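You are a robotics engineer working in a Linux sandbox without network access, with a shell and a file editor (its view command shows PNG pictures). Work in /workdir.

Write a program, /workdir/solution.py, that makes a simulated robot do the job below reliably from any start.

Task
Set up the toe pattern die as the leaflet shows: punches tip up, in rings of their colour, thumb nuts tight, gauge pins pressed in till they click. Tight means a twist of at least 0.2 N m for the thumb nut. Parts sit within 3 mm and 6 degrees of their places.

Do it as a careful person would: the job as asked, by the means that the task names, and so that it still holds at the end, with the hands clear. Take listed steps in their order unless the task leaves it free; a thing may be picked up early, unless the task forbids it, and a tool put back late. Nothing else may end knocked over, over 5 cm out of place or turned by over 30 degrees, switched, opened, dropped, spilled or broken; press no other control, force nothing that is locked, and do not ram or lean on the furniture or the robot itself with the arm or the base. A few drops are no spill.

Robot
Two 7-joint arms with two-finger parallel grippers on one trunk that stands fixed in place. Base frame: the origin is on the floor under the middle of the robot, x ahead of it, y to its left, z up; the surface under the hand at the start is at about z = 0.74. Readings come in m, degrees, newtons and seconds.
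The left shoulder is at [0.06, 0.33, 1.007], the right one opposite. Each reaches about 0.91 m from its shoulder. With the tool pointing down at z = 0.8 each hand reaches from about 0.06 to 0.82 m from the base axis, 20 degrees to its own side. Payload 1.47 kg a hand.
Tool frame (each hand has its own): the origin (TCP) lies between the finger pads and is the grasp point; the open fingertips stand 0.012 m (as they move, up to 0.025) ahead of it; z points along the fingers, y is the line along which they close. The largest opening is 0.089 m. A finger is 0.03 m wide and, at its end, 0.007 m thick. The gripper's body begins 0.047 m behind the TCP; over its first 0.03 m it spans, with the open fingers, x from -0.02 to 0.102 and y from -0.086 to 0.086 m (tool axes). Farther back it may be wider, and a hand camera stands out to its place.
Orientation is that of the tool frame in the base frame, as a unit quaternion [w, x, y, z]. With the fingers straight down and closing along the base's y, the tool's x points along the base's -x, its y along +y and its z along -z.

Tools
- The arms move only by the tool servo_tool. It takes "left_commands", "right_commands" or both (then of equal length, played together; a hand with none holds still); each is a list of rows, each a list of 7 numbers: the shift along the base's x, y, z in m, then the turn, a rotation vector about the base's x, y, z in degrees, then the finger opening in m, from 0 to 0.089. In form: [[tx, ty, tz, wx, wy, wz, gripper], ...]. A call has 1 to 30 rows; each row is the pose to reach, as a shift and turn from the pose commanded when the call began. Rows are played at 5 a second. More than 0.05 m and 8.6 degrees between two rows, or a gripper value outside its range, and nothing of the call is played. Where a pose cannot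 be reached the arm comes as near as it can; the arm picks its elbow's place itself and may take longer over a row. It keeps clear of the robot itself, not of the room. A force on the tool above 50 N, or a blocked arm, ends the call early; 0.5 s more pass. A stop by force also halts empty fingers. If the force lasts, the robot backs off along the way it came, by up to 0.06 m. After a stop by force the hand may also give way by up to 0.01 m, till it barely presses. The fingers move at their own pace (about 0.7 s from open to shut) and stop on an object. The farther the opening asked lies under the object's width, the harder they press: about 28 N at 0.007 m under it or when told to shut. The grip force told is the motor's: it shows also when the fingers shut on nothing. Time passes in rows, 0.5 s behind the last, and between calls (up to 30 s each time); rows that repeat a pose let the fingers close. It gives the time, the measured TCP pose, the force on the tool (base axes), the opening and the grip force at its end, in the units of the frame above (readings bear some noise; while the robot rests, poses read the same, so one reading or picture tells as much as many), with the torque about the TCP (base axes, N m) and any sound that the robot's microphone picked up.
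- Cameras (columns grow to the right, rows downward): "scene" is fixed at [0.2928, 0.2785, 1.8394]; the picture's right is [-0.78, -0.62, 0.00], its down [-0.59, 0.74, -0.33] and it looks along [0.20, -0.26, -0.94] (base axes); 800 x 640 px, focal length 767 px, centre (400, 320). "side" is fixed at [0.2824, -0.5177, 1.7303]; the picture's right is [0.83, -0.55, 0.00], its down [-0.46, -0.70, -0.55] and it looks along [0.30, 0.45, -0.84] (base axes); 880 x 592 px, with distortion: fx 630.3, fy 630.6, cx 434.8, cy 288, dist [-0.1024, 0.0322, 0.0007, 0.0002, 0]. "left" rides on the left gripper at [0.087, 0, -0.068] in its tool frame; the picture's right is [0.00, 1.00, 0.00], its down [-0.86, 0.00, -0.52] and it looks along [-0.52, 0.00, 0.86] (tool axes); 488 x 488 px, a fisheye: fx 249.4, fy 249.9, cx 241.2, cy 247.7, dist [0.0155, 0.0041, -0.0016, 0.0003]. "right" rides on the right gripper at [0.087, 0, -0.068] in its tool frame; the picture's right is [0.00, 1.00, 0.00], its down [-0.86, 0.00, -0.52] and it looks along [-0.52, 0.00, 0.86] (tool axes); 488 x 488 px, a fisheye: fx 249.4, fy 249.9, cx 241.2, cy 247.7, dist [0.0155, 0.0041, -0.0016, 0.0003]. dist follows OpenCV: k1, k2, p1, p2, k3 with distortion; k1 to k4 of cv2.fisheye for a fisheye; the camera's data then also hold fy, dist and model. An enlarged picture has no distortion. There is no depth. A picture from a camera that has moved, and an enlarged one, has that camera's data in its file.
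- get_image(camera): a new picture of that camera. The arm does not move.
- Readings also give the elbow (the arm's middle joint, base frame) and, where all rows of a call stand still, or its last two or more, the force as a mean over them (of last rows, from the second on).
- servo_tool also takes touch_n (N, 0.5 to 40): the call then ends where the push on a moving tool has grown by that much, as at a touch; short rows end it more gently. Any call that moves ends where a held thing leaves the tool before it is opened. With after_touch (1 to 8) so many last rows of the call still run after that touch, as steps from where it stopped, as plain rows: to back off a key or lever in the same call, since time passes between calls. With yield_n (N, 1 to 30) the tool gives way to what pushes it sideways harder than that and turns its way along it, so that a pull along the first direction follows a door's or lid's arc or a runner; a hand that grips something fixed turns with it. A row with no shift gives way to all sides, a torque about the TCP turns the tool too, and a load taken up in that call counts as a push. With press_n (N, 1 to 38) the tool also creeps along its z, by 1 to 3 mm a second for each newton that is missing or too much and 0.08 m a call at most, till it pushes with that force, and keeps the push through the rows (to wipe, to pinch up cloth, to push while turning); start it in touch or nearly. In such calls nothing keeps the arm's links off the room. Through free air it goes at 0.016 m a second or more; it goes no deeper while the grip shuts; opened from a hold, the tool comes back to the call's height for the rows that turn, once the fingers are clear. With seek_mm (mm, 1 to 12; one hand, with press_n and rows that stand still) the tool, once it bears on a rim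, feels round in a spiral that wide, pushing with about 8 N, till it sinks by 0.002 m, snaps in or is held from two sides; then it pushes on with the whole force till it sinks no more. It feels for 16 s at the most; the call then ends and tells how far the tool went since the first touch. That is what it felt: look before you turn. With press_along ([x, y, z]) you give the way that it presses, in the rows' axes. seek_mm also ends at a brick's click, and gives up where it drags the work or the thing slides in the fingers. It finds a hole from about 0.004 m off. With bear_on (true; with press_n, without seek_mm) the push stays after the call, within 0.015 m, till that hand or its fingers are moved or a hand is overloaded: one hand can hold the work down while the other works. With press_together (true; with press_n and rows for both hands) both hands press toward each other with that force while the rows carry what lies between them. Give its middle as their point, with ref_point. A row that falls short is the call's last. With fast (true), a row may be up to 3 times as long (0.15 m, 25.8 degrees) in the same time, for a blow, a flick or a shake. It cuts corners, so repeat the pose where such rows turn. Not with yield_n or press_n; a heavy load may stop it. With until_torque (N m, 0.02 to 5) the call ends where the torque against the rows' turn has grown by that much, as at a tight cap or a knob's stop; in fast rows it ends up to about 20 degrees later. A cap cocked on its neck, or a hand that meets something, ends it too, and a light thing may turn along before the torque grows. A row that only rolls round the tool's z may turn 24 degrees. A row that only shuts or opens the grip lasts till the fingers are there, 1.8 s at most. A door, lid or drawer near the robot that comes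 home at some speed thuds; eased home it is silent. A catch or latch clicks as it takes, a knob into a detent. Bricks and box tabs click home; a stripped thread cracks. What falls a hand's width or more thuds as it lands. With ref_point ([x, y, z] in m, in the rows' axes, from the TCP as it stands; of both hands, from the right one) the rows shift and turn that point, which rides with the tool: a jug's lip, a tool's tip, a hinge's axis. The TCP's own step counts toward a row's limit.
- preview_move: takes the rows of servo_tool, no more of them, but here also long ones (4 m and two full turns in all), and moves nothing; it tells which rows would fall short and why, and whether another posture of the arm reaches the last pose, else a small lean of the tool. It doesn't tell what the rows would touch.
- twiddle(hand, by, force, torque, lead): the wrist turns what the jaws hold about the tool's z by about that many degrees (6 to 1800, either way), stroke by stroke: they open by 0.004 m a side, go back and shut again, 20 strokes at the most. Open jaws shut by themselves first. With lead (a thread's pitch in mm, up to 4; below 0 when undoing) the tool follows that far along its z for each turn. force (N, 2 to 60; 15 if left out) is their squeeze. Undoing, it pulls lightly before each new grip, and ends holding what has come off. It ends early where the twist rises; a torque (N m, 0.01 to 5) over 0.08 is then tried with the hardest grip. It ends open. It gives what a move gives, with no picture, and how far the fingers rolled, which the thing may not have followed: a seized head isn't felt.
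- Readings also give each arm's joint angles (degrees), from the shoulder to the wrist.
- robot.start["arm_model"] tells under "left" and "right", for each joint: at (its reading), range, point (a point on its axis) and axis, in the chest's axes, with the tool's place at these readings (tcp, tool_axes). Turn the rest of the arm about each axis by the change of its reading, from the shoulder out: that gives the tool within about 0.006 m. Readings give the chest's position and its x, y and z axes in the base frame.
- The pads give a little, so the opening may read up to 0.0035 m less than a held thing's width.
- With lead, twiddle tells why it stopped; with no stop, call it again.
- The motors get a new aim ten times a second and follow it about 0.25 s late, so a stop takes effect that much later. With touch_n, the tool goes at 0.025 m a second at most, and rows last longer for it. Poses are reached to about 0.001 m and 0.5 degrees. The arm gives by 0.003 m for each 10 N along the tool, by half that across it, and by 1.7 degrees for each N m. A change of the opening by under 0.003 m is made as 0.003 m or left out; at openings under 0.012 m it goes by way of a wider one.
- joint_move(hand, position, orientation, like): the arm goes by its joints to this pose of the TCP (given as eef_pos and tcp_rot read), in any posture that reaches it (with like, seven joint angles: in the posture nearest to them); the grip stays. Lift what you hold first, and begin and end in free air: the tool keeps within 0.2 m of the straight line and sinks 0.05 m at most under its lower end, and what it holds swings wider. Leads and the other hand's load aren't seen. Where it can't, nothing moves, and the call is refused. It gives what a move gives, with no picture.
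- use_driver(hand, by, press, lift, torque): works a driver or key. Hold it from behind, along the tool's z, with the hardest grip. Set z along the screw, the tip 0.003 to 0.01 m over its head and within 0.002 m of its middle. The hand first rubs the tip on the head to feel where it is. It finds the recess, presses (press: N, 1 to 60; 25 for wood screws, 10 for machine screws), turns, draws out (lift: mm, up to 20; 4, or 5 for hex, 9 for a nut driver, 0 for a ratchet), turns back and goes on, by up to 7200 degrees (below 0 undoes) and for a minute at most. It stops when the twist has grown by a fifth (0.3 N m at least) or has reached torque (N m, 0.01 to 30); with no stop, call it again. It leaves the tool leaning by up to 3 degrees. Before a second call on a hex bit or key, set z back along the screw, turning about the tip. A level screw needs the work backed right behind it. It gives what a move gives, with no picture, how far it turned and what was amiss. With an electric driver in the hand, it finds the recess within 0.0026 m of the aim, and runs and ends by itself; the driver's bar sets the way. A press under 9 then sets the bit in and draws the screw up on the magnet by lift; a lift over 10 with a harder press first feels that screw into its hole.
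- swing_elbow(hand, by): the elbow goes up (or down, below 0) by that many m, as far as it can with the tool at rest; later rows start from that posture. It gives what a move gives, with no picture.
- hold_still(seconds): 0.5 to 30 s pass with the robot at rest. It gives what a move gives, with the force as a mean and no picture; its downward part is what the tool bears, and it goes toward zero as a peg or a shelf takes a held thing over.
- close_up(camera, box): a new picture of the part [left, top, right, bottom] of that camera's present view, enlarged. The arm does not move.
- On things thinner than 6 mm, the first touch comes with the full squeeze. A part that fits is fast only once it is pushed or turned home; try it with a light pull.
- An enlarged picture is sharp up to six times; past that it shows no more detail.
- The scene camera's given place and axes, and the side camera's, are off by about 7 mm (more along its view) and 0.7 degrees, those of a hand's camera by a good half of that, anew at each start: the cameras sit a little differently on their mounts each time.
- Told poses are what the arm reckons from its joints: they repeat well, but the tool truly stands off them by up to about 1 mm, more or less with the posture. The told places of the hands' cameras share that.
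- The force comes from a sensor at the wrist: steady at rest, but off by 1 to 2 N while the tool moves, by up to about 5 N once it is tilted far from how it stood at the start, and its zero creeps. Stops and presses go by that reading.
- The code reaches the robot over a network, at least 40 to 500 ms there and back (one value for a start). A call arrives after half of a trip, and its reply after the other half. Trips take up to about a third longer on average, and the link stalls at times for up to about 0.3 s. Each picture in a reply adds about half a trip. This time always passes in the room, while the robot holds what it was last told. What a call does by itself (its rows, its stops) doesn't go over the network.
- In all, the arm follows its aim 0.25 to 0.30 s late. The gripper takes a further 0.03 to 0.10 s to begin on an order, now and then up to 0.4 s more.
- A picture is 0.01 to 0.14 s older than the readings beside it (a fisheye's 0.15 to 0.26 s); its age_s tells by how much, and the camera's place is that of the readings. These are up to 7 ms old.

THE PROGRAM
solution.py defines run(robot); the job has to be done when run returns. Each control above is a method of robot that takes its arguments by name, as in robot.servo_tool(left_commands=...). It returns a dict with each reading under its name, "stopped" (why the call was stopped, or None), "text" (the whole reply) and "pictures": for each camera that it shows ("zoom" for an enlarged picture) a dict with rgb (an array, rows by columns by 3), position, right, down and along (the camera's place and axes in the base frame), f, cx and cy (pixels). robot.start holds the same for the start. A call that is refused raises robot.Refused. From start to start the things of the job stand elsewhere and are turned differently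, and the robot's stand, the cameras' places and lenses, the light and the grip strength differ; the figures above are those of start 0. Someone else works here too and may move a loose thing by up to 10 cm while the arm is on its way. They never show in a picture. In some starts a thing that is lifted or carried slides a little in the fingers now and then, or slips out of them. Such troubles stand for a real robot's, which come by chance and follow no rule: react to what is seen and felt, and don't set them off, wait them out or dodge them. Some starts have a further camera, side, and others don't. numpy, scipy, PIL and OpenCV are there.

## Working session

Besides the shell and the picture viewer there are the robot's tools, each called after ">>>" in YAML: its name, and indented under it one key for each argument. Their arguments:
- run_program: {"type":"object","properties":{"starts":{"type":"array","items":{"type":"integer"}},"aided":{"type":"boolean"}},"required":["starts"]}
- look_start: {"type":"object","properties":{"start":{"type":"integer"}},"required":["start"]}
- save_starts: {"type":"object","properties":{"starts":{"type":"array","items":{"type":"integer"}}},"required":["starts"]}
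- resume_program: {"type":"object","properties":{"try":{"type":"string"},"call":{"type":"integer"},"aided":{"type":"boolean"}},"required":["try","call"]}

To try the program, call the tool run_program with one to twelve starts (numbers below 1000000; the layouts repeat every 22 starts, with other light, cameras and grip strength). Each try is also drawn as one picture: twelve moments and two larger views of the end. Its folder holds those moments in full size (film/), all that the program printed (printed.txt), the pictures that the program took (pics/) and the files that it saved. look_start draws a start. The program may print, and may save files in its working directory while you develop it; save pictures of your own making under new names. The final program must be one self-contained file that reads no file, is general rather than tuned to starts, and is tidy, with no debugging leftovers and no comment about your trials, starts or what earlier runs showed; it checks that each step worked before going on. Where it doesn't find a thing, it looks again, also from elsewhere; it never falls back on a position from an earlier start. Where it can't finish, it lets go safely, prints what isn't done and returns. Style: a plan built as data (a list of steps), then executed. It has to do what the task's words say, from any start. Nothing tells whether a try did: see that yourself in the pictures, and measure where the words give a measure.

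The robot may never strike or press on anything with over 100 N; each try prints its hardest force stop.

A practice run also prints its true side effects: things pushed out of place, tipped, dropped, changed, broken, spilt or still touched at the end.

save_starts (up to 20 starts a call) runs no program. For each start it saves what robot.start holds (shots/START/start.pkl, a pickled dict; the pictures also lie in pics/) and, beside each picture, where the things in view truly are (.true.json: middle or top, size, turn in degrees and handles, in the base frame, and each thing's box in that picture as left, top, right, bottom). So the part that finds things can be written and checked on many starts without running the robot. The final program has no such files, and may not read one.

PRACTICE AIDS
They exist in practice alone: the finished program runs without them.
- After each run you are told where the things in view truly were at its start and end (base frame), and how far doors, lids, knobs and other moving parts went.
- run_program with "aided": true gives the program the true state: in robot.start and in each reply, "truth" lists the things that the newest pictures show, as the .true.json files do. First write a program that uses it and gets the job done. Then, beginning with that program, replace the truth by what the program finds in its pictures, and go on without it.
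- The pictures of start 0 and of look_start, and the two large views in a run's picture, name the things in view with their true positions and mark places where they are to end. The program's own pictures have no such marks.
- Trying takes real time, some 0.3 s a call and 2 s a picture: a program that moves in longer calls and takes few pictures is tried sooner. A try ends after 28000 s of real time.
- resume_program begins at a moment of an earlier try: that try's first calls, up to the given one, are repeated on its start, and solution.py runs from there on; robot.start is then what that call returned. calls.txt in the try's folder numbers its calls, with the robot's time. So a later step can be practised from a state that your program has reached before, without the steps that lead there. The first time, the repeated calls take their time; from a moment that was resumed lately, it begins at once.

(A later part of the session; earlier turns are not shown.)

```bash
cd /workdir && cat src/p3_arm.py src/p4_bench.py src/p5_planner.py
```

```text
# ---------------------------------------------------------------- the arms

class Setback(Exception):
    """Something went wrong that a new attempt may mend."""


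class Linkage:
    """An arm's joints, to foresee where its elbow goes: the arm follows a path with the least joint motion."""

    def __init__(self, start, side):
        model = start["arm_model"][side]
        self.chest = rigid(np.transpose(start["chest axes"]), 1000 * np.array(start["chest position"]))
        self.points, self.rest = 1000 * np.array(model["point"]), np.array(model["at"])
        self.axes = np.array(model["axis"]) / np.linalg.norm(model["axis"], axis=1, keepdims=True)
        self.tool = rigid(np.transpose(model["tool_axes"]), 1000 * np.array(model["tcp"]))

    def place(self, joints):
        """The joints' points and axes, and the tool's pose."""
        link, points, axes = self.chest, [], []
        for point, axis, angle in zip(self.points, self.axes, joints - self.rest):
            points.append(apply(link, point))
            axes.append(link[:3, :3] @ axis)
            link = link @ at(*point) @ motion(np.r_[0, 0, 0, axis * angle]) @ at(*-point)
        return np.array(points), np.array(axes), link @ self.tool

    def follow(self, joints, goal, swing=0.0):
        """The joints one step on, with the tool at goal and the elbow swung to the left by about swing."""
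        points, axes, tool = self.place(joints)
        slopes = np.hstack([np.cross(axes, tool[:3, 3] - points) / 300, axes]).T
        error = np.r_[(goal[:3, 3] - tool[:3, 3]) / 300, cv2.Rodrigues(goal[:3, :3] @ tool[:3, :3].T)[0].ravel()]
        step = slopes.T @ np.linalg.solve(slopes @ slopes.T + 1e-4 * np.eye(6), error)
        free = np.linalg.svd(slopes)[2][-1]
        rate = np.cross(axes[:3], points[3] - points[:3])[:, 1] @ free[:3]
        return joints + np.degrees(step + free * np.clip(swing * rate / (rate ** 2 + 1), -0.1, 0.1))

    def leftmost(self, joints, poses):
        """How far to the left the elbow's housing gets while the tool goes through the poses."""
        extents = []
        for pose in poses:
            joints = self.follow(self.follow(joints, pose), pose)
            points, axes, _ = self.place(joints)
            extents.append(points[3, 1] + 60 * abs(axes[3, 1]) + 55)
        return max(extents)


class Arm:
    """One arm with its gripper and camera. Its aim is the commanded (x, y, z, heading, lean, roll)."""

    def __init__(self, robot, side):
        self.robot, self.side = robot, side
        self.outward = 1 if side == "left" else -1
        self.shoulder = np.array([60, 330 * self.outward, 1007])
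        self.linkage = Linkage(robot.start, side)
        self.heard = ""
        self.read(robot.start)
        self.take_aim()
        self.opening = self.gap
        self.lens = robot.start["pictures"][side]
        self.mount = inverse(self.pose) @ View(self.lens).told
        self.correction = np.eye(4)
        self.load, self.hold = None, None

    def read(self, reply):
        w, x, y, z = reply[self.side + "_tcp_rot"]
        self.pose = rigid(Rotation.from_quat([x, y, z, w]).as_matrix(), 1000 * np.array(reply[self.side + "_eef_pos"]))
        self.gap = 1000 * reply[self.side + "_finger_gap"]
        self.joints = np.array(reply[self.side + "_joint angles"])
        self.force = np.array(reply[self.side + "_wrist_force"])
        self.stopped = reply.get("stopped") or ""
        self.heard += str(reply.get("heard") or "")

    # ---- where it can go

    @property
    def aimed(self):
        return tool_pose(self.aim[:3], *self.aim[3:])

    def take_aim(self):
        """Takes the measured pose for the commanded one, till readings at rest in free air tell better."""
        self.aim = self.coordinates(self.pose, self.bearing(self.pose) + self.outward * self.joints[6])
        self.readings = 0

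    def bearing(self, pose):
        return np.degrees(np.arctan2(pose[..., 1, 3] - self.shoulder[1], pose[..., 0, 3] - self.shoulder[0]))

    def coordinates(self, tool, near=None):
        """A tool pose as an aim, with the heading wound so that the wrist stays within its range."""
        near = self.bearing(tool) if near is None else near
        heading, lean, roll = attitude_of(tool)
        return np.r_[tool[:3, 3], near + wrapped(heading - near), lean, roll]

    def winding(self, tool):
        return abs(wrapped(yaw_of(tool) - self.bearing(tool)))

    def spare_reach(self, tool, lift=0.0):
        axis = tool[..., :3, 2]
        wrist = tool[..., :3, 3] + (0, 0, lift) - 246.8 * axis - self.shoulder
        along = (wrist * axis).sum(-1)
        return 641 - np.hypot(along, np.linalg.norm(np.cross(wrist, axis), axis=-1) - 76)

    def drawn_in(self, tool):
        """The tool pose, brought toward the shoulder till it is well within reach."""
        inward = np.r_[self.shoulder[:2] - tool[:2, 3], 0]
        for share in np.arange(0, 0.5, 0.004):
            if self.spare_reach(shifted(tool, share * inward)) > 2:
                break
        return shifted(tool, share * inward)

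    def course(self, poses, stride):
        """Aims at most stride apart that lead from the present aim through the poses."""
        aims = [self.aim]
        for pose in poses:
            goal = self.coordinates(pose)
            change = goal - aims[-1]
            count = max(np.linalg.norm(change[:3]) / stride, abs(change[3:]).sum() / 8, 1)
            aims += list(np.linspace(aims[-1], goal, int(np.ceil(count)) + 1)[1:])
        return aims[1:]

    # ---- moving

    def play(self, aims, **options):
        """Runs through the aims in one call. Tells whether it got there; only what options ask for may stop it."""
        start, back = self.aim, self.aimed[:3, :3].T
        rows = [[*(aim[:3] - start[:3]) / 1000,
                 *Rotation.from_matrix(tool_pose(aim[:3], *aim[3:])[:3, :3] @ back).as_rotvec(degrees=True),
                 min(self.opening, 89) / 1000] for aim in aims]
        self.read(self.robot.servo_tool(**{self.side + "_commands": np.array(rows).tolist()}, **options))
        self.aim, way = aims[-1], aims[-1] - start
        touched = "touch_n" in options and "as was asked" in self.stopped
        if touched:
            self.aim = start + way * ((self.pose[:3, 3] - start[:3]) @ way[:3]) / (way[:3] @ way[:3] + 1e-9)
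        elif self.stopped or "press_n" in options:
            self.take_aim()
        if self.load and self.gap < self.load.shape.width - 5:
            kind, self.load = self.load.kind, None
            raise Setback(f"the {kind} slipped out of the fingers")
        if self.stopped and not touched and "press_n" not in options:
            raise Setback(f"the {self.side} arm was stopped: {self.stopped}")
        return not touched

    def move(self, *poses, opening=None, stride=40, rest=2):
        """Goes through the poses in free air."""
        self.opening = self.opening if opening is None else opening
        aims = self.course(poses, stride)
        aims += aims[-1:] * rest
        while aims:
            count = 30 if np.ptp([aim[3] for aim in [self.aim] + aims[:30]]) < 140 else 20
            self.play(aims[:count])
            aims = aims[count:]
        if rest:
            error = self.coordinates(self.pose, self.aim[3]) - self.aim
            if self.readings and np.linalg.norm(error[:3]) > 6:
                self.take_aim()
                raise Setback(f"the {self.side} arm fell short of its aim")
            self.readings += 1
            self.aim = self.aim + error / min(self.readings, 6)

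    def feel(self, pose, force, stride=2.5):
        """Goes straight to the pose, or till it touches with that force. Tells whether it got there."""
        aims = self.course([pose], max(stride, np.linalg.norm(pose[:3, 3] - self.aim[:3]) / 28))
        return self.play(aims + aims[-1:], touch_n=force)

    def nudge(self, shift):
        self.play([self.aim + np.r_[shift, 0, 0, 0]] * 2)

    def grip(self, opening):
        self.opening = opening
        self.play([self.aim] * 3)

    def seek(self):
        """Feels round for the hole, pushing lightly down."""
        self.play([self.aim] * 10, press_n=8, press_along=[0, 0, -1], seek_mm=3)

    def screw(self, degrees, torque):
        """Turns a nut by strokes. Tells whether the twist rose to the torque."""
        self.read(self.robot.twiddle(hand=self.side, by=degrees, torque=torque, lead=np.copysign(PITCH, degrees).item()))
        self.take_aim()
        self.opening = self.gap
        return "rose to the torque" in self.stopped

    def mind_elbow(self, poses, limit):
        """Swings the elbow to the right first where it would pass limit on the way through the poses."""
        course = [tool_pose(aim[:3], *aim[3:]) for aim in self.course(poses, 40)]
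        joints, here = self.joints, self.aimed
        if self.linkage.leftmost(joints, course) < limit:
            return
        for _ in range(12):
            for _ in range(4):
                joints = self.linkage.follow(self.linkage.follow(joints, here, -4), here)
            if self.linkage.leftmost(joints, course) < limit - 20:
                break
        x, y, z, w = Rotation.from_matrix(here[:3, :3]).as_quat().tolist()
        self.read(self.robot.joint_move(hand=self.side, position=(here[:3, 3] / 1000).tolist(),
                                        orientation=[w, x, y, z], like=joints.tolist()))

    # ---- looking

    def screens(self):
        return [(self.pose, low - 0.5, high + 0.5) for low, high in hand_boxes(self.gap)[:-3]]

    def look(self):
        """A whole picture from the hand's camera."""
        return View(self.robot.get_image(camera=self.side)["pictures"][self.side], self.correction, self.screens())

    def zoom(self, shape, pose, margin):
        """An enlarged picture of where a shape at that pose would show."""
        corners = apply(pose, box_points(shape.low - margin, shape.high + margin, 40))
        whole = View(self.lens)
        pixels = whole.pixels(apply(inverse(self.pose @ self.mount @ self.correction), corners))
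        low, high = np.clip(pixels.min(0), 30, whole.size - 70), np.clip(pixels.max(0), 70, whole.size - 30)
        grow = np.maximum(40 - (high - low), 0) / 2
        reply = self.robot.close_up(camera=self.side, box=[int(v) for v in (*(low - grow), *(high + grow))])
        return View(reply["pictures"]["zoom"], self.correction, self.screens())

# ---------------------------------------------------------------- what is on the bench

class Thing:
    """A thing on the bench. Doubt is how far its pose may be off; step is the one for which it was set in place."""

    def __init__(self, kind, pose, doubt=0.0):
        self.kind, self.pose, self.doubt, self.step = kind, pose, doubt, None

    @property
    def shape(self):
        return SHAPES[self.kind]


@lru_cache(maxsize=None)
def hand_points(gap):
    """Points on the gripper, and the berth that each is given."""
    points = np.vstack([box_points(low, high, 3 if high[2] > -5 else 12) for low, high in hand_boxes(gap)])
    return points, 6 * ramp(-points[:, 2], 0, 50)


def levelled(pose, z):
    return at(*pose[:2, 3], z, yaw_of(pose))


class Bench:
    """The things as they were last seen, and the looks that find them. The bench's bounds count from the die."""

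    LEFT_WALL, RIGHT_END, BACK_WALL = 595, -600, 355

    def __init__(self):
        self.things = []

    def all(self, *kinds):
        return [thing for thing in self.things if thing.kind in kinds]

    def one(self, kind):
        return next(iter(self.all(kind)), None)

    def loose(self, *kinds):
        return [thing for thing in self.all(*kinds) if not thing.step]

    def forget(self, things):
        self.things = [thing for thing in self.things if thing not in things]

    def middle(self):
        """The die's place (x, y); till it is found, the rightmost place that it may have."""
        return self.one("die").pose[:2, 3] if self.one("die") else np.array([640, -120])

    def lies_on(self, thing, kind):
        under = self.one(kind)
        return bool(under) and (abs(apply(inverse(under.pose), thing.pose[:3, 3])[:2]) < under.shape.high[:2]).all()

    # ---- room

    def room(self, points, berth, skip):
        """The least room round the points, as far as it is under 40."""
        least = 40.0
        for thing in self.things:
            near = points[:, 2] < thing.pose[2, 3] + np.linalg.norm(thing.shape.high * abs(thing.pose[2, :3]), 1) + least
            if thing not in skip and near.any():
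                local = apply(inverse(thing.pose), points[near])
                close = box_distance(local, thing.shape.low, thing.shape.high) - berth[near] < least + thing.doubt
                if close.any():
                    least = min(least, (thing.shape.distance(local[close]) - berth[near][close]).min() - thing.doubt)
        return least

    def clearance(self, tool, gap, skip=()):
        """The least room round the gripper."""
        points, berth = hand_points(round(gap))
        points = apply(tool, points)
        walls = self.middle() + (self.BACK_WALL, self.LEFT_WALL) - points[:, :2].max(0)
        return min(*walls, (points[:, 2] - TABLE - berth).min(), self.room(points, berth, skip))

    # ---- looking

    def screened(self, view, thing):
        """The view, told of the other things that may hide this one."""
        others = [(other.pose, other.shape.low, other.shape.high) for other in self.things
                  if other is not thing and other.kind not in ("leaflet", "lug")]
        return View(view.picture, inverse(view.told) @ view.pose, view.screens + others)

    def close_view(self, arm, thing, margin):
        return self.screened(arm.zoom(thing.shape, thing.pose, margin), thing)

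    def measure(self, arm, thing, doubts, *searches):
        return fit(self.close_view(arm, thing, 6 + max(searches[0][:3])), thing.shape, thing.pose, doubts, *searches)

    def free_cells(self, *kinds):
        """The cells of the top view that lie on the bench, in front of the leaflet and off things of these kinds."""
        x, y = np.moveaxis(BENCH - self.middle(), -1, 0)
        free = (y < self.LEFT_WALL) & (y > self.RIGHT_END) & (x < self.BACK_WALL)
        for thing in self.all("leaflet", *kinds):
            local = apply(inverse(thing.pose), np.dstack([BENCH, np.full(x.shape, TABLE)]))[..., :2]
            free &= ~((local > thing.shape.low[:2]) & (local < thing.shape.high[:2])).all(-1)
        return free

    def find_slab(self, kind, hue, heights, views, allowed):
        """Adds the likeliest slab of that kind and hue, lying at one of the heights."""
        shape, fits = SHAPES[kind], []
        for z in heights:
            for guess in TopView(views, z + shape.height).slabs(shape, hue, z, allowed):
                found = fit(nearest_view(views, guess), shape, guess, (10, 10, 1, 0.3, 0.3, 5), (10, 10, 0, 0, 0, 5))
                fits.append((found.support, levelled(found.pose, z)))
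        support, pose = max(fits, key=lambda pair: pair[0], default=(0, None))
        if support > 0.45:
            self.things.append(Thing(kind, pose, 2))

    def find_leaflet(self, views):
        fits = [fit(view, SHAPES["leaflet"], self.one("die").pose @ at(145), (30, 30, 1, 0.5, 1, 6),
                    (55, 70, 0, 0, 0, 12)) for view in views]
        best = max(fits, key=lambda found: found.support * found.shown)
        if best.support > 0.5:
            self.forget(self.all("leaflet"))
            self.things.append(Thing("leaflet", levelled(best.pose, TABLE), 6))

    def find_plates(self, views):
        for kind, hue in PLATES.items():
            if not self.one(kind):
                self.find_slab(kind, hue, (TABLE + 20, TABLE), views, self.free_cells("die", "block"))
        if self.one("backing plate") and not self.one("rack"):
            rack = levelled(self.one("backing plate").pose, TABLE)
            self.things += [Thing("rack", rack), Thing("rail", rack @ at(0, 67)), Thing("rail", rack @ at(0, -67))]

    def find_rings(self, arms, views):
        """Finds the springs and nuts from where the hands are."""
        allowed, spots = self.free_cells("block", "punch holder"), []
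        for view in views:
            spots += [spot for spot in TopView([view], TABLE + 12).spots("yellow", allowed)
                      if all(np.linalg.norm(spot - other) > 15 for other in spots)]
        for spot in spots:
            guess = at(*spot, TABLE)
            arm = arms[views.index(nearest_view(views, guess))]
            view = self.screened(arm.zoom(SHAPES["thumb nut"], guess, 14), None)
            fits = {kind: fit(view, SHAPES[kind], guess, (10, 10, 0.5, 0.3, 0.3, 0), (14, 14, 0, 0, 0, 0))
                    for kind in LYING_LOOSE}
            kind = max(fits, key=lambda kind: fits[kind].support)
            if fits[kind].support > 0.5 and all(apart(other.pose, fits[kind].pose) > 15
                                                for other in self.all(*LYING_LOOSE)):
                self.things.append(Thing(kind, levelled(fits[kind].pose, TABLE), 1.5))

    def follow_block(self, arm):
        """Measures the block anew and moves what stands in it along. Gives the picture."""
        block = self.one("block")
        view = arm.zoom(Slab(120, 200, 65), block.pose, 8)
        found = fit(view, block.shape, block.pose, (5, 5, 0.5, 0.2, 0.2, 3), (8, 8, 0, 0, 0, 3))
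        if found.support < 0.5:
            raise Setback("the block is not where it was")
        change = levelled(found.pose, TABLE) @ inverse(block.pose)
        for thing in [thing for thing in self.things if self.lies_on(thing, "block")]:
            thing.pose, thing.doubt = change @ thing.pose, 0.5
        return view

    def stock_block(self, arm):
        """Tells what stands in each hole of the block, from where the hand is."""
        view, block = self.follow_block(arm), self.one("block")
        wood = np.median(view.colours(apply(block.pose, [(x + 12, y + 14, 18) for x, y in SLOTS])), axis=0)
        screened = self.screened(view, None)
        for x, y in SLOTS:
            foot = block.pose @ at(x, y, SLOT_FLOOR)
            head, body = (np.median(view.colours(apply(foot, line((0, 0, low), (0, 0, high), 9)[0])), axis=0) / wood
                          for low, high in ((48, 58), (22, 32)))
            if head[1] > 1.8 * head[0]:
                kind = "gauge pin"
            elif body.max() < 0.3:
                kind = "medium punch"
            elif body[2] < 0.45 * body[0]:
                kind = "large punch"
            else:
                kind = "small punch"
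            if fit(screened, SHAPES[kind], foot, (1, 1, 0.3, 1, 1, 0), (1.5, 1.5, 0, 0, 0, 0)).support > 0.4:
                self.things.append(Thing(kind, foot, 0.5))


def nearest_view(views, pose):
    return min(views, key=lambda view: apart(view.pose, pose) - 300 * view.sees(pose[None, :3, 3])[0])


# ---------------------------------------------------------------- choosing how to hold and set a part

# A goal is a place for a part: its resting poses there, all as good as each other; how high over them the part may
# be let go and where it starts to go in; the thing that the place is measured from; how far the tool may lean.
Goal = namedtuple("Goal", "poses drop mouth guide most_lean")
Grip = namedtuple("Grip", "style cost gap tool")
Grasp = namedtuple("Grasp", "cost arm thing grip")
Setting = namedtuple("Setting", "cost pose drop")
LOOK_HEIGHT, HOVER = 45, 25
LEANS = (0, 2, 4, *range(7, 56, 4), -2, -4, *range(-7, -36, -4))


def open_gap(width):
    return width + (16 if width > 10 else 12)


def release_gap(width):
    return width + (8 if width > 10 else 5)


def headings(kind):
    return (-90, 90) if kind in PLATES else range(0, 360, 15)


def turned_round(kind, pose):
    """The poses in which a part looks as it does in this one."""
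    return np.array([pose @ at(yaw=heading - headings(kind)[0]) for heading in headings(kind)])


@lru_cache(maxsize=None)
def grips(kind):
    """The ways to hold a part, as tool poses in its own frame. Those of one style differ only in heading."""
    shape, bite = SHAPES[kind], HANDLING[kind].bite
    styles = []
    for lean, depth, offset in product(LEANS, {bite, min(bite, shape.height - 1.2)}, (0, -5, 5) if kind in RINGS else (0,)):
        tips = tool_pose((0, 0, shape.height - depth), 0, lean)
        styles.append((abs(offset) / 5 + bite - depth, shape.width,
                       tips @ at(np.clip(lean / 4, -11, 11) + offset, 0, -finger_length(shape.width))))
    if kind == "punch holder":
        # Held across two opposite edges, it stays level in a hand that reaches farther by leaning sideways.
        across, roll = np.hypot(shape.width, shape.height), np.degrees(np.arctan2(shape.height, shape.width))
        styles += [(DIAGONAL, across, tool_pose((0, 0, shape.height / 2), 0, 0, side * roll) @ at(z=6 - finger_length(across)))
                   for side in (-1, 1)]
    return [Grip(style, cost, gap, at(yaw=heading) @ tool)
            for style, (cost, gap, tool) in enumerate(styles) for heading in headings(kind)]


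DIAGONAL = 10


def strain(bench, arm, tools, lift):
    """How awkward each tool pose is for the arm, there and lifted; infinite where it is out of the arm's range."""
    spare = np.minimum(arm.spare_reach(tools), arm.spare_reach(tools, lift))
    winding = arm.winding(tools)
    able = (spare > 0) & (winding < 160) & (arm.outward * (tools[..., 1, 3] - bench.middle()[1]) > -190)
    return np.where(able, (180 - tilt_of(tools)) / 4 + winding / 40 + np.maximum(12 - spare, 0) / 2, np.inf)


def best_setting(bench, arm, thing, hold, gap, goal, budget=np.inf):
    """The best way to set a part, held so, on the goal; None where the hand has no room or reach."""
    tools = goal.poses @ inverse(hold)
    costs = np.where(180 - tilt_of(tools) <= goal.most_lean, strain(bench, arm, tools, goal.mouth + HOVER), np.inf)
    best = None
    for k in np.argsort(costs):
        for drop in np.linspace(0, goal.drop, 1 + int(np.ceil(goal.drop / 3))):
            if costs[k] + drop / 2 >= budget:
                break
            room = bench.clearance(raised(tools[k], drop), release_gap(gap), [thing])
            if room > 0.8:
                room = min(room, bench.clearance(raised(tools[k], drop), gap, [thing]))
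            cost = costs[k] + drop / 2 + 3 * max(0, 2.5 - room)
            if room > 0.8 and cost < budget:
                best, budget = Setting(cost, goal.poses[k], drop), cost
    return best


def best_grasp(bench, arms, things, goal, final):
    """The best grasp on one of the things that also lets it be set on the goal; None where there is none."""
    ways = []
    for thing, arm in product(things, arms):
        costs = strain(bench, arm, thing.pose @ np.array([grip.tool for grip in grips(thing.kind)]), LOOK_HEIGHT)
        costs += apart(thing.pose, at(*arm.shoulder)) / 200
        ways += [Grasp(cost + grip.cost, arm, thing, grip) for cost, grip in zip(costs, grips(thing.kind))
                 if cost < np.inf and not (final and grip.gap > thing.shape.width)]
    best, budget, settings = None, np.inf, {}
    for cost, arm, thing, grip in sorted(ways, key=lambda way: way.cost):
        if cost >= budget:
            break
        if (arm, grip.style) not in settings:
            settings[arm, grip.style] = best_setting(bench, arm, thing, inverse(grip.tool), grip.gap, goal, budget - cost)
        setting, room = settings[arm, grip.style], np.inf
        if not setting or cost + setting.cost >= budget:
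            continue
        for height, gap in ((0, open_gap(grip.gap)), (0, grip.gap), (25, open_gap(grip.gap))):
            if room > 0.5:
                room = min(room, bench.clearance(raised(thing.pose @ grip.tool, height), gap, [thing]))
        cost += setting.cost + 3 * max(0, 2.5 - room)
        if room > 0.5 and cost < budget:
            best, budget = Grasp(cost, arm, thing, grip), cost
    return best


def stopovers(bench, thing):
    """Free places within easy reach on which to put the thing down, the roomiest first."""
    block, rack, y = bench.one("block"), bench.one("rack"), bench.middle()[1]
    if thing.kind in STANDING_IN_BLOCK:
        places = [block.pose @ at(*slot, SLOT_FLOOR) for slot in SLOTS] if block else []
        drop, mouth, guide = 6, 13, block
    else:
        places = [at(x, y + offset, TABLE) for x in range(440, 640, 30) for offset in range(-150, 151, 30)]
        places += [rack.pose @ at(0, 0, 20)] if rack and thing.kind in PLATES else []
        drop, mouth, guide = 3, 0, None
    points, rated = box_points(thing.shape.low, thing.shape.high, 10), []
    for place in places:
        under = [thing, guide] + (bench.all("rack", "rail") if place[2, 3] > TABLE else [])
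        room = bench.room(apply(place, points), np.zeros(len(points)), under)
        if room > 12:
            rated.append((apart(place, at(500, y)) / 20 - room - (place[2, 3] - TABLE), place))
    return [Goal(turned_round(thing.kind, place), drop, mouth, guide, 70)
            for _, place in sorted(rated, key=lambda pair: pair[0])[:4]]


def choose_move(bench, arms, things, goal):
    """A grasp and where it takes the part: to the goal, or else to a stopover from which it can get there."""
    grasp = best_grasp(bench, arms, things, goal, True)
    if grasp:
        return grasp, goal
    for thing in things:
        for stopover in stopovers(bench, thing):
            grasp = best_grasp(bench, arms, [thing], stopover, False)
            if grasp and best_grasp(bench, arms, [Thing(thing.kind, stopover.poses[0])], goal, True):
                return grasp, stopover
    raise Setback(f"the hands cannot get at the {things[0].kind}")


def best_stance(bench, arms, thing, depth, gap):
    """An arm and the most upright tool pose that brings the fingertips to that depth under the middle of a part's top."""
    point = thing.pose[:3, 3] + (0, 0, thing.shape.height - depth)
    for lean in range(45):
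        # Fingers that push while they lean do it with their lowest edge.
        tips = at(0 if gap else min(3 * lean, 10), 0, -finger_length(gap))
        tools = {arm: tool_pose(point, arm.bearing(thing.pose), lean) @ tips for arm in arms}
        arm = max(arms, key=lambda arm: arm.spare_reach(tools[arm]))
        if arm.spare_reach(tools[arm], 8) > (4 if gap else 10):
            return arm, tools[arm]
    raise Setback(f"the {thing.kind} is out of reach")
```

```bash
cd /workdir && cat src/p6_job.py src/p7_main.py src/dev.py src/devrun.py src/cfg.py tmp/plan_all.py
```

```text
# ---------------------------------------------------------------- the job

class Job:
    CRUISE = TABLE + 108
    VIEWPOINTS = [(0, 0, 0), (100, -90, -30), (-40, -130, 20), (110, 50, -20)]
    ATTEMPTS = 6

    def __init__(self, robot):
        self.robot = robot
        self.arms = [Arm(robot, "left"), Arm(robot, "right")]
        self.bench = Bench()

    # ---- getting about

    def lifted(self, arm, tool):
        """The tool pose, raised till the hand and its load pass over everything on the bench."""
        points = hand_points(round(arm.gap))[0]
        if arm.load:
            points = np.vstack([points, apply(arm.hold, box_points(arm.load.shape.low, arm.load.shape.high, 100))])
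        return arm.drawn_in(raised(tool, max(0, self.CRUISE - apply(tool, points)[:, 2].min())))

    def cross(self, arm, goal, opening=None):
        """Up, across and down to the goal, drawing back on the way where the leaflet is too near."""
        gap = arm.gap if opening is None else opening
        start, end = self.lifted(arm, arm.aimed), self.lifted(arm, goal)
        skip = [thing for thing in self.bench.things if thing.kind != "leaflet"]
        for back in (0, 50, 100, 150):
            middle = [shifted(start, (-back, 0, 0)), shifted(end, (-back, 0, 0))] if back else []
            path = [start, *middle, end, goal]
            if min(self.bench.clearance(tool_pose(aim[:3], *aim[3:]), gap, skip) for aim in arm.course(path, 30)) > 0:
                break
        stride = 30 if arm.load else 45
        if arm.side == "left":
            if not np.allclose(start, arm.aimed, atol=1):
                arm.move(start, stride=stride, rest=0)
            arm.mind_elbow(path, self.bench.middle()[1] + Bench.LEFT_WALL - 30)
        arm.move(*path, opening=opening, stride=stride)

    def park(self, arm, viewpoint=(0, 0, 0)):
        """Takes the hand out of the other's way, to where its camera overlooks the bench."""
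        middle = self.bench.middle()[1] if self.bench.one("die") else -10
        place = np.array((490, middle + 270, 1040) if arm.side == "left" else (460, middle - 320, 1040))
        tool = tool_pose(place + np.multiply(viewpoint, (1, arm.outward, 1)), 0, 30)
        if not np.allclose(tool, arm.aimed, atol=5):
            self.cross(arm, tool, None if arm.load else 89)

    def travel(self, arm, goal, opening=None):
        for other in self.arms:
            if other is not arm:
                self.park(other)
        self.cross(arm, goal, opening)

    def back_off(self, arm):
        """Loosens empty fingers and draws the hand straight up."""
        if not arm.load:
            arm.grip(min(arm.gap + 5, 89))
        if arm.pose[2, 3] < self.CRUISE + 25:
            arm.move(arm.drawn_in(raised(arm.aimed, LOOK_HEIGHT)), stride=10)

    # ---- looking

    def overlook(self, attempt):
        """Whole pictures of the bench from both hands; each attempt looks from elsewhere."""
        for arm in self.arms:
            self.park(arm, self.VIEWPOINTS[attempt % len(self.VIEWPOINTS)])
        return [arm.look() for arm in self.arms]

    def calibrate(self, arm):
        """Finds how the hand's camera truly sits, from views of the die with the wrist turned."""
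        die = self.bench.one("die")
        corners = apply(at(z=die.shape.height), [(x, y, 0) for x in (-60, 60) for y in (-115, 0, 115)])
        bearing = arm.bearing(die.pose)
        above = arm.drawn_in(tool_pose(die.pose[:3, 3] + (-20, 0, 185), 0))[:3, 3]
        poses = [tool_pose(above, bearing + turn) for turn in (-100, 0, 100)]
        poses.append(tool_pose(above + (-60, 0, 10), bearing, 20))
        sightings = []
        for tool in poses:
            self.travel(arm, tool, 89)
            view = arm.zoom(die.shape, die.pose, 22)
            found = fit(view, die.shape, die.pose, (10, 10, 5, 1, 1, 2), (16, 16, 0, 0, 0, 2))
            if found.support > 0.5:
                sightings.append((view, view.project(apply(found.pose, corners))))
        if len(sightings) < 3:
            raise Setback(f"the {arm.side} camera did not see the die well")

        def misses(x):
            points = apply(die.pose @ motion(x[6:]), corners)
            return np.concatenate([(view.pixels(apply(inverse(view.told @ motion(x[:6])), points)) - seen).ravel() / 0.5
                                   for view, seen in sightings] + [x / (5, 5, 5, 0.6, 0.6, 0.6, 20, 20, 0.05, 0.1, 0.1, 1)])

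        solution = least_squares(misses, np.zeros(12)).x
        arm.correction = motion(solution[:6])
        die.pose, die.doubt = levelled(die.pose @ motion(solution[6:]), TABLE), 0.0

    def find_die(self, attempt):
        bench = self.bench
        bench.things = []
        bench.find_slab("die", "blue", [TABLE], self.overlook(attempt), True)
        if not bench.one("die"):
            raise Setback("the die is not in sight")
        for arm in self.arms:
            self.calibrate(arm)
        die = bench.one("die").pose
        bench.things += [Thing("stud", die @ STUD_LINE @ at(*place)) for place in STUDS]
        bench.things += [Thing("lug", die @ at(-7.5, y), 1) for y in (-138, 138)]

    def survey(self, attempt):
        """Finds anew all that is not yet on the die."""
        bench, views = self.bench, self.overlook(attempt)
        bench.forget([thing for thing in bench.loose("block", *HANDLING) if not bench.lies_on(thing, "die")])
        bench.find_leaflet(views)
        bench.find_slab("block", "wood", [TABLE], views, bench.free_cells("die", "rack"))
        bench.find_plates(views)
        bench.find_rings(self.arms, views)
        block, arm = bench.one("block"), self.arms[1]
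        if block:
            self.travel(arm, arm.drawn_in(block.pose @ tool_pose((5, 0, 150), 0)), 89)
            bench.stock_block(arm)

    def examine(self, arm, thing, kinds, doubts, *searches):
        """Measures a part as the best fitting of the kinds, from other sides too where need be. Tells whether it is there."""
        here, centre = arm.aimed, at(*thing.pose[:3, 3])
        for turn in (0, 40, -40):
            if turn:
                self.travel(arm, arm.drawn_in(raised(centre @ at(yaw=turn) @ inverse(centre) @ here, 25)))
            view = self.bench.close_view(arm, thing, 6 + max(searches[0][:3]))
            fits = {kind: fit(view, SHAPES[kind], thing.pose, doubts, *searches) for kind in kinds}
            kind = max(fits, key=lambda kind: fits[kind].support)
            if fits[kind].support > 0.55:
                thing.kind, thing.pose, thing.doubt = kind, fits[kind].pose, 0.3
                return True
        self.bench.forget([thing])
        return False

    # ---- taking a part

    def take(self, grasp):
        """Looks closely at the part and grips it. Tells whether it did; it doesn't where the look calls for a new choice."""
        bench, (_, arm, thing, grip) = self.bench, grasp
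        kind, expected = thing.kind, thing.pose
        self.travel(arm, raised(expected @ grip.tool, LOOK_HEIGHT), open_gap(grip.gap))
        if bench.lies_on(thing, "block"):
            bench.follow_block(arm)
            if not self.examine(arm, thing, RINGS if kind in RINGS else [kind], (1, 1, 0.3, 0.5, 0.5, 0), (2.5, 2.5, 0, 0, 0, 0)):
                return False
        elif not self.examine(arm, thing, [kind], (5, 5, 0.3, 0.2, 0.2, 3 * (kind in PLATES)),
                              (11, 11, 0, 0, 0, 4 * (kind in PLATES))):
            raise Setback(f"the {kind} is not where it was")
        if thing.kind != kind or apart(thing.pose, expected) > 5:
            return False
        tool = thing.pose @ grip.tool
        arm.move(*([] if apart(arm.aimed, tool) < 8 else [raised(tool, LOOK_HEIGHT)]), raised(tool, 22), rest=0)
        if not arm.feel(tool, 5, stride=5):
            raise Setback(f"the fingers met something beside the {kind}")
        arm.grip(0)
        if abs(arm.gap + 1 - grip.gap) > 3:
            raise Setback(f"the fingers missed the {kind}")
        arm.load, arm.hold = thing, inverse(arm.pose) @ thing.pose
        arm.hold[1, 3] -= apply(arm.hold, (0, 0, thing.shape.height / 2))[1]
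        bench.forget([thing])
        arm.move(raised(arm.aimed, 22), stride=8, rest=0)
        return True

    # ---- putting it down

    def measure_load(self, arm):
        """Finds how the part lies in the fingers."""
        thing = arm.load
        if thing.kind in PLATES:
            turn, thing.pose = np.eye(4), arm.pose @ arm.hold
            found = self.bench.measure(arm, thing, (1, 3, 2, 3, 0.7, 0.7), (0, 6, 6, 6, 0, 0), (2, 0, 0, 0, 0, 1))
        else:
            turn = at(yaw=np.degrees(np.arctan2(arm.hold[1, 0], -arm.hold[1, 1])))
            thing.pose = arm.pose @ arm.hold @ turn
            found = self.bench.measure(arm, thing, (0.7, 1, 2.5, 1, 4, 0), (0, 2.5, 12, 0, 0, 0), (0, 0, 0, 2, 14, 0))
        if found.support > 0.55:
            arm.hold = inverse(arm.pose) @ found.pose @ inverse(turn)

    def sight(self, arm, goal, pose):
        """Where a pose that belongs to the goal lies, going by a look at the goal's guide from the hand."""
        if not goal.guide:
            return pose
        self.bench.things.append(arm.load)
        found = self.bench.measure(arm, goal.guide, (2, 2, 0.5, 0.2, 0.2, 1), (2.5, 2.5, 0, 0, 0, 0))
        self.bench.forget([arm.load])
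        return found.pose @ inverse(goal.guide.pose) @ pose if found.support > 0.5 else pose

    def let_down(self, arm, goal, target, drop):
        """Lowers the part to drop over the target, feeling for the way in. Tells whether it got deep enough."""
        def height():
            return (arm.pose @ arm.hold)[2, 3] - target[2, 3]

        arm.move(raised(target, goal.mouth + 4) @ inverse(arm.hold), stride=10)
        tool = raised(target, drop) @ inverse(arm.hold)
        for _ in range(3):
            if arm.feel(tool, 6) or height() < goal.drop + 1.5 or not goal.guide:
                return True
            arm.seek()
            if height() < goal.drop + 1.5:
                return True
            tool = raised(arm.aimed, drop - height())
        return False

    def put(self, arm, goal):
        """Sets the held part on the goal, lets go and sees that it rests there."""
        thing = arm.load
        for _ in range(3):
            setting = best_setting(self.bench, arm, thing, arm.hold, arm.gap, goal)
            if not setting:
                raise Setback(f"the hand has no room to set the {thing.kind} down")
            self.travel(arm, raised(setting.pose, goal.mouth + HOVER) @ inverse(arm.hold))
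            self.measure_load(arm)
            if self.let_down(arm, goal, self.sight(arm, goal, setting.pose), setting.drop):
                break
        else:
            raise Setback(f"the {thing.kind} does not go in")
        arm.load, thing.pose = None, setting.pose
        self.bench.things.append(thing)
        arm.grip(release_gap(arm.gap))
        self.confirm(arm, thing, setting.pose, goal.mouth)

    def confirm(self, arm, thing, pose, leeway):
        """Lifts the hand and sees that the part is at the pose; it may stand higher by leeway."""
        arm.move(arm.drawn_in(raised(arm.aimed, LOOK_HEIGHT)))
        thing.pose, plate = pose, thing.kind in PLATES
        if not self.examine(arm, thing, [thing.kind], (0.7, 0.7, 4, 1, 1, 0.7 * plate), (2, 2, min(leeway, 14), 0, 0, 0)):
            raise Setback(f"the {thing.kind} is not where it was put")
        if leeway:
            if thing.pose[2, 3] - pose[2, 3] > 2:
                raise Setback(f"the {thing.kind} stands too high")
            thing.pose, thing.doubt = pose, 0.0

    # ---- the steps

    def seat(self, step, height):
        return self.bench.one("die").pose @ STUD_LINE @ at(*step.place, height)

    def bring(self, step):
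        """Brings a part to rest at the step's place."""
        bench, handling = self.bench, HANDLING[step.kind]
        goal = Goal(turned_round(step.kind, self.seat(step, handling.rest)), handling.drop - handling.rest,
                    handling.mouth - handling.rest, bench.one(handling.guide), 36)
        for _ in range(10):
            things = bench.loose(step.kind)
            if not things:
                raise Setback(f"no {step.kind} is in sight")
            things = [thing for thing in things if bench.lies_on(thing, "die")] or things
            grasp, place = choose_move(bench, self.arms, things, goal)
            if self.take(grasp):
                self.put(grasp.arm, place)
                if place is goal:
                    grasp.thing.step = step
                    return
        raise Setback(f"the {step.kind} could not be brought to its place")

    def stand_over(self, thing, depth, gap):
        """Brings the best placed hand over a part on the die, and gives the arm and the tool's pose at the part."""
        arm, tool = best_stance(self.bench, self.arms, thing, depth, gap)
        self.travel(arm, arm.drawn_in(raised(tool, LOOK_HEIGHT)), open_gap(thing.shape.width))
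        expected = thing.pose
        if not self.examine(arm, thing, [thing.kind], (0.7, 0.7, 4, 1, 1, 0), (2, 2, 9, 0, 0, 0)):
            raise Setback(f"the {thing.kind} is not where it was put")
        top = (0, 0, thing.shape.height)
        return arm, shifted(tool, apply(thing.pose, top) - apply(expected, top))

    def screw_tight(self, nut, seat):
        arm, tool = self.stand_over(nut, 13, nut.shape.width)
        arm.move(raised(tool, 16))
        if not arm.feel(tool, 5):
            raise Setback("the fingers met something beside the thumb nut")
        if not any(arm.screw(1800, TIGHT) for _ in range(6)):
            raise Setback("the thumb nut does not come tight")
        self.confirm(arm, nut, seat, 9)

    def press_home(self, pin, seat):
        """Pushes on the pin's head with shut fingers. The arm yields sideways under load, so each step steers back."""
        arm, tool = self.stand_over(pin, 0, 0)
        head = apply(pin.pose, (0, 0, pin.shape.height))
        tips, home = apply(inverse(tool), head), pin.pose[2, 3] - seat[2, 3] < 1
        arm.move(raised(tool, 10), opening=0, rest=4)
        arm.heard, unloaded = "", arm.force[2]
        for _ in range(30):
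            x, y, sunk = head - apply(arm.pose, tips)
            if arm.heard or sunk > 9 or arm.force[2] - unloaded > 34:
                break
            arm.nudge((x, y, -2.5))
        clicked = "snap" in arm.heard or "click" in arm.heard
        arm.move(tool, rest=0)
        self.confirm(arm, pin, seat, 9)
        if not (clicked or home):
            raise Setback("the gauge pin did not click")

    def do(self, step):
        if not any(thing.step is step for thing in self.bench.things):
            self.bring(step)
        if step.finish:
            thing = next(thing for thing in self.bench.things if thing.step is step)
            getattr(self, step.finish)(thing, self.seat(step, HANDLING[step.kind].seat))

    # ---- setbacks

    def free_hands(self):
        """Draws the hands back and puts down what they hold."""
        for arm in self.arms:
            self.back_off(arm)
            if arm.load:
                goals = [goal for goal in stopovers(self.bench, arm.load)
                         if best_setting(self.bench, arm, arm.load, arm.hold, arm.gap, goal)]
                if not goals:
                    raise Setback(f"there is no place to put the {arm.load.kind} down")
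                self.put(arm, goals[0])

    def persist(self, action):
        """Runs action(attempt) till it meets no setback. Tells whether it got through."""
        for attempt in range(self.ATTEMPTS):
            try:
                if attempt:
                    self.free_hands()
                action(attempt)
                return True
            except (Setback, self.robot.Refused) as setback:
                print("Setback:", setback)
        return False

    def carry_out(self, step):
        def action(attempt):
            if attempt:
                self.survey(attempt - 1)
            self.do(step)
        return self.persist(action)

    def withdraw(self, _):
        for arm in self.arms:
            self.park(arm)


def run(robot):
    job, steps = Job(robot), list(PLAN)
    if job.persist(job.find_die) and job.persist(job.survey):
        while steps and job.carry_out(steps[0]):
            steps.pop(0)
    if steps:
        job.persist(lambda _: job.free_hands())
    job.persist(job.withdraw)
    for step in steps:
        print(f"Not done: the {step.kind} at {step.place}")
    if not steps:
        print("The die is set up.")


# ================================================================ development harness
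import pickle as _pickle, time as _time, os as _os, traceback as _tb

class _Proxy:
    def __init__(s, robot, n=0):
        s._r, s.n, s.start, s.Refused = robot, n, robot.start, robot.Refused
        s.t = robot.start.get('time', 0)
    def __getattr__(s, name):
        f = getattr(s._r, name)
        def call(**kw):
            t = _time.time()
            r = f(**kw); s.n += 1; s.t = r.get('time', s.t)
            h = 'left' if ('left_commands' in kw or kw.get('hand') == 'left' or kw.get('camera') == 'left') else 'right'
            opts = {k: v for k, v in kw.items() if not k.endswith('_commands')}
            if name in ('close_up', 'get_image'):
                _log(f'  #{s.n} {name} {opts}')
            else:
                extra = [l for l in r['text'].split('\n') if l.strip() and not l.startswith(('left_', 'right_', 'chest', 'time', 'left joints', 'right joints'))]
                rows = kw.get(h + '_commands', [])
                _log(f"  #{s.n} t{s.t:.0f} {name[:5]} {h[0]} {len(rows)} {opts or ''} p{np.round(np.array(r[h+'_eef_pos'])*1e3,1).tolist()} g{r[h+'_finger_gap']*1e3:.1f} F{r[h+'_wrist_force']} j{[int(v) for v in r[h+'_joint angles']]} ey{r[h+'_elbow'][1]:.2f} {extra or ''}")
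            return r
        return call

_LOG = open('log.txt', 'w')
def _log(*a):
    _LOG.write(' '.join(str(x) for x in a) + '\n'); _LOG.flush()
_print = print
def print(*a):
    _log('>>', *a)
    if not str(a[0]).startswith('  '): _print(*a)
_R = None
def _p6(M):
    return np.round(np.r_[M[:3, 3], Rotation.from_matrix(M[:3, :3]).as_rotvec(degrees=True)], 2).tolist()
_fit, _nfit = fit, [0]
def fit(view, shape, guess, doubts, spans=None):
    out = _fit(view, shape, guess, doubts, spans)
    name = next((k for k, v in SHAPES.items() if v is shape), '?'); _nfit[0] += 1
    tag = f"f{_R.n:04d}_{_nfit[0]:03d}_{name.replace(' ', '_')}"
    _log(f'    {tag} sup {out.support:.2f}/{out.shown} at {np.round(out.pose[:3,3],2).tolist()} yaw {yaw_of(out.pose):.2f} d {_p6(inverse(guess) @ out.pose)}')
    im = np.ascontiguousarray(view.picture['rgb'][..., ::-1])
    for P, c in ((guess, (255, 128, 0)), (out.pose, (0, 0, 255))):
        pts, _ = shown_outline(view, shape, P)
        if len(pts):
            for u in view.project(apply(P, pts)):
                cv2.circle(im, (int(u[0] * 16), int(u[1] * 16)), 12, c, -1, cv2.LINE_AA, 4)
    cv2.imwrite(tag + '.jpg', im)
    pic = dict(view.picture); pic['rgb'] = cv2.imencode('.png', pic['rgb'])[1]
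    _pickle.dump(dict(pic=pic, corr=inverse(view.told) @ view.pose, screens=view.screens, kind=name, guess=guess, doubts=doubts, spans=spans, out=tuple(out)), open(tag + '.pkl', 'wb'))
    return out
_move = Arm.move
def _move2(self, *a, **k):
    try:
        return _move(self, *a, **k)
    finally:
        _log('      aim err', np.round(self.coordinates(self.pose, self.aim[3]) - self.aim, 1).tolist())
Arm.move = _move2

def _plain(o, memo):
    if id(o) in memo: return ('@ref', id(o))
    if isinstance(o, (Job, Arm, Bench, Thing, Linkage)):
        memo[id(o)] = 1
        return ('@obj', id(o), type(o).__name__, {k: _plain(v, memo) for k, v in vars(o).items() if k not in ('robot', 'shape')})
    if isinstance(o, Step): return ('@step', PLAN.index(o))
    if isinstance(o, list): return [_plain(v, memo) for v in o]
    return o
def _build(o, memo, robot):
    if isinstance(o, tuple) and o and isinstance(o[0], str):
        if o[0] == '@ref': return memo[o[1]]
        if o[0] == '@step': return PLAN[o[1]]
        if o[0] == '@obj':
            x = memo[o[1]] = object.__new__(globals()[o[2]])
            for k, v in o[3].items(): setattr(x, k, _build(v, memo, robot))
            if o[2] == 'Thing': x.shape = SHAPES[x.kind]
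            if o[2] in ('Arm', 'Job'): x.robot = robot
            return x
    if isinstance(o, list): return [_build(v, memo, robot) for v in o]
    return o
def _save(job, k):
    _pickle.dump((_R.n, _plain(job, {})), open(f'state{k:02d}.pkl', 'wb'))
    _log(f'==== state {k} at call {_R.n}, real {_time.time()-_T0:.0f} s, cpu {_time.process_time():.0f} s')
_T0 = _time.time()
def run(robot):
    global _R
    _R = robot = _Proxy(robot)
    try:
        if RESUME:
            robot.n, st = _pickle.load(open(f'/workdir/runs/{RESUME[0]}/state{RESUME[1]:02d}.pkl', 'rb'))
            job, first = _build(st, {}, robot), RESUME[1]
        else:
            job, first = Job(robot), 0
            job.prepare()
        for k in range(first, min(STOP, len(PLAN))):
            _save(job, k)
            job.do(PLAN[k])
        _save(job, min(STOP, len(PLAN)))
    except Exception:
        print(_tb.format_exc()[-700:])
RESUME=('011_start0',3); STOP=30
import sys,pickle,json,glob,time; sys.path.insert(0,'.')
exec(''.join(open(f).read() for f in sorted(glob.glob('src/p[1-9]*.py'))))
L=pickle.load(open('tmp/layouts.pkl','rb'))
class R: pass
def world(s):
    r=R(); r.start=pickle.load(open(f'shots/{s}/start.pkl','rb')); r.start.setdefault('stopped',None); r.start.setdefault('text','')
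    job=Job(r); b=job.bench; l=L[s]
    die=Thing('die',at(*l['die'][:2,3],TABLE)); b.things=[die]
    b.things += [Thing("stud", die.pose @ STUD_LINE @ at(*place)) for place in STUDS]
    b.things += [Thing("lug", die.pose @ at(-7.5, y), 1) for y in (-138, 138)]
    b.things.append(Thing('leaflet',die.pose@at(140),6))
    seen=[]
    for n,p,yaw in l['things']:
        if n not in SHAPES or any(np.hypot(*(p-q))<5 for q in seen): continue
        seen.append(p)
        z=760 if n in PLATES else 740 if n=='spring' else 745
        b.things.append(Thing(n,at(*p,z,yaw+90 if n!='spring' else 0),0.5 if z==745 else 1.5))
    b.find_plates([])
    P=b.all(*RINGS); yaw=yaw_of(P[0].pose); loc=apply(at(yaw=-yaw),[t.pose[:3,3] for t in P])
    c=(loc.min(0)+loc.max(0))/2; blk=at(yaw=yaw)@at(c[0],c[1],TABLE); b.things.append(Thing('block',blk,0.5))
    free=[blk@at(x,y,5) for x,y in SLOTS if min(apart(blk@at(x,y),t.pose) for t in P)>10]
    free.sort(key=lambda p:-p[0,3])
    b.things+=[Thing('gauge pin',p,0.5) for p in free[:2]]
    ns=[]
    for n in l['nuts']:
        if all(np.hypot(*(n-q))>45 for q in ns) and b.one('block').shape.distance(apply(inverse(blk),[[*n,745]]))[0]>10: ns.append(n)
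    while len(ns)<2: ns.append(np.array([450.,-100-50*len(ns)]))
    b.things+=[Thing('thumb nut',at(*n,TABLE),1.5) for n in ns[:2]]
    return job
if __name__=='__main__':
  for s in map(int,sys.argv[1:]):
    job=world(s); b=job.bench; out=[]; t=time.time()
    for step in PLAN:
        h=HANDLING[step.kind]
        goal = Goal(turned_round(step.kind, job.seat(step, h.rest)), h.drop - h.rest, h.mouth - h.rest, b.one(h.guide), 36)
        for _ in range(3):
            try: g,pl=choose_move(b,job.arms,b.loose(step.kind),goal)
            except Setback:
                out.append(step.kind[:2]+'--NONE'+str([x.pose[:2,3].round().tolist() for x in b.loose(step.kind)])); th=max(b.loose(step.kind),key=lambda x:x.pose[0,3]); break
            st=best_setting(b,g.arm,g.thing,inverse(g.grip.tool),g.grip.gap,pl); a=180-tilt_of(g.thing.pose@g.grip.tool); th=g.thing
            out.append(f"{step.kind[:2]}{g.arm.side[0].upper()}{a:.0f}/{st.drop:.0f}"+(f"({g.cost:.0f})" if g.cost>20 else '')+('' if pl is goal else '>>'))
            th.pose=st.pose
            if pl is goal: break
        th.pose,th.step,th.doubt=goal.poses[0],step,0
        if step.finish:
            arm,tool=best_stance(b,job.arms,th,*((13,28) if step.kind=='thumb nut' else (0,0))); out.append(f'[{arm.side[0]}{180-tilt_of(tool):.0f}]')
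    print(s,' '.join(out),f'{time.time()-t:.0f}s',flush=True)
```

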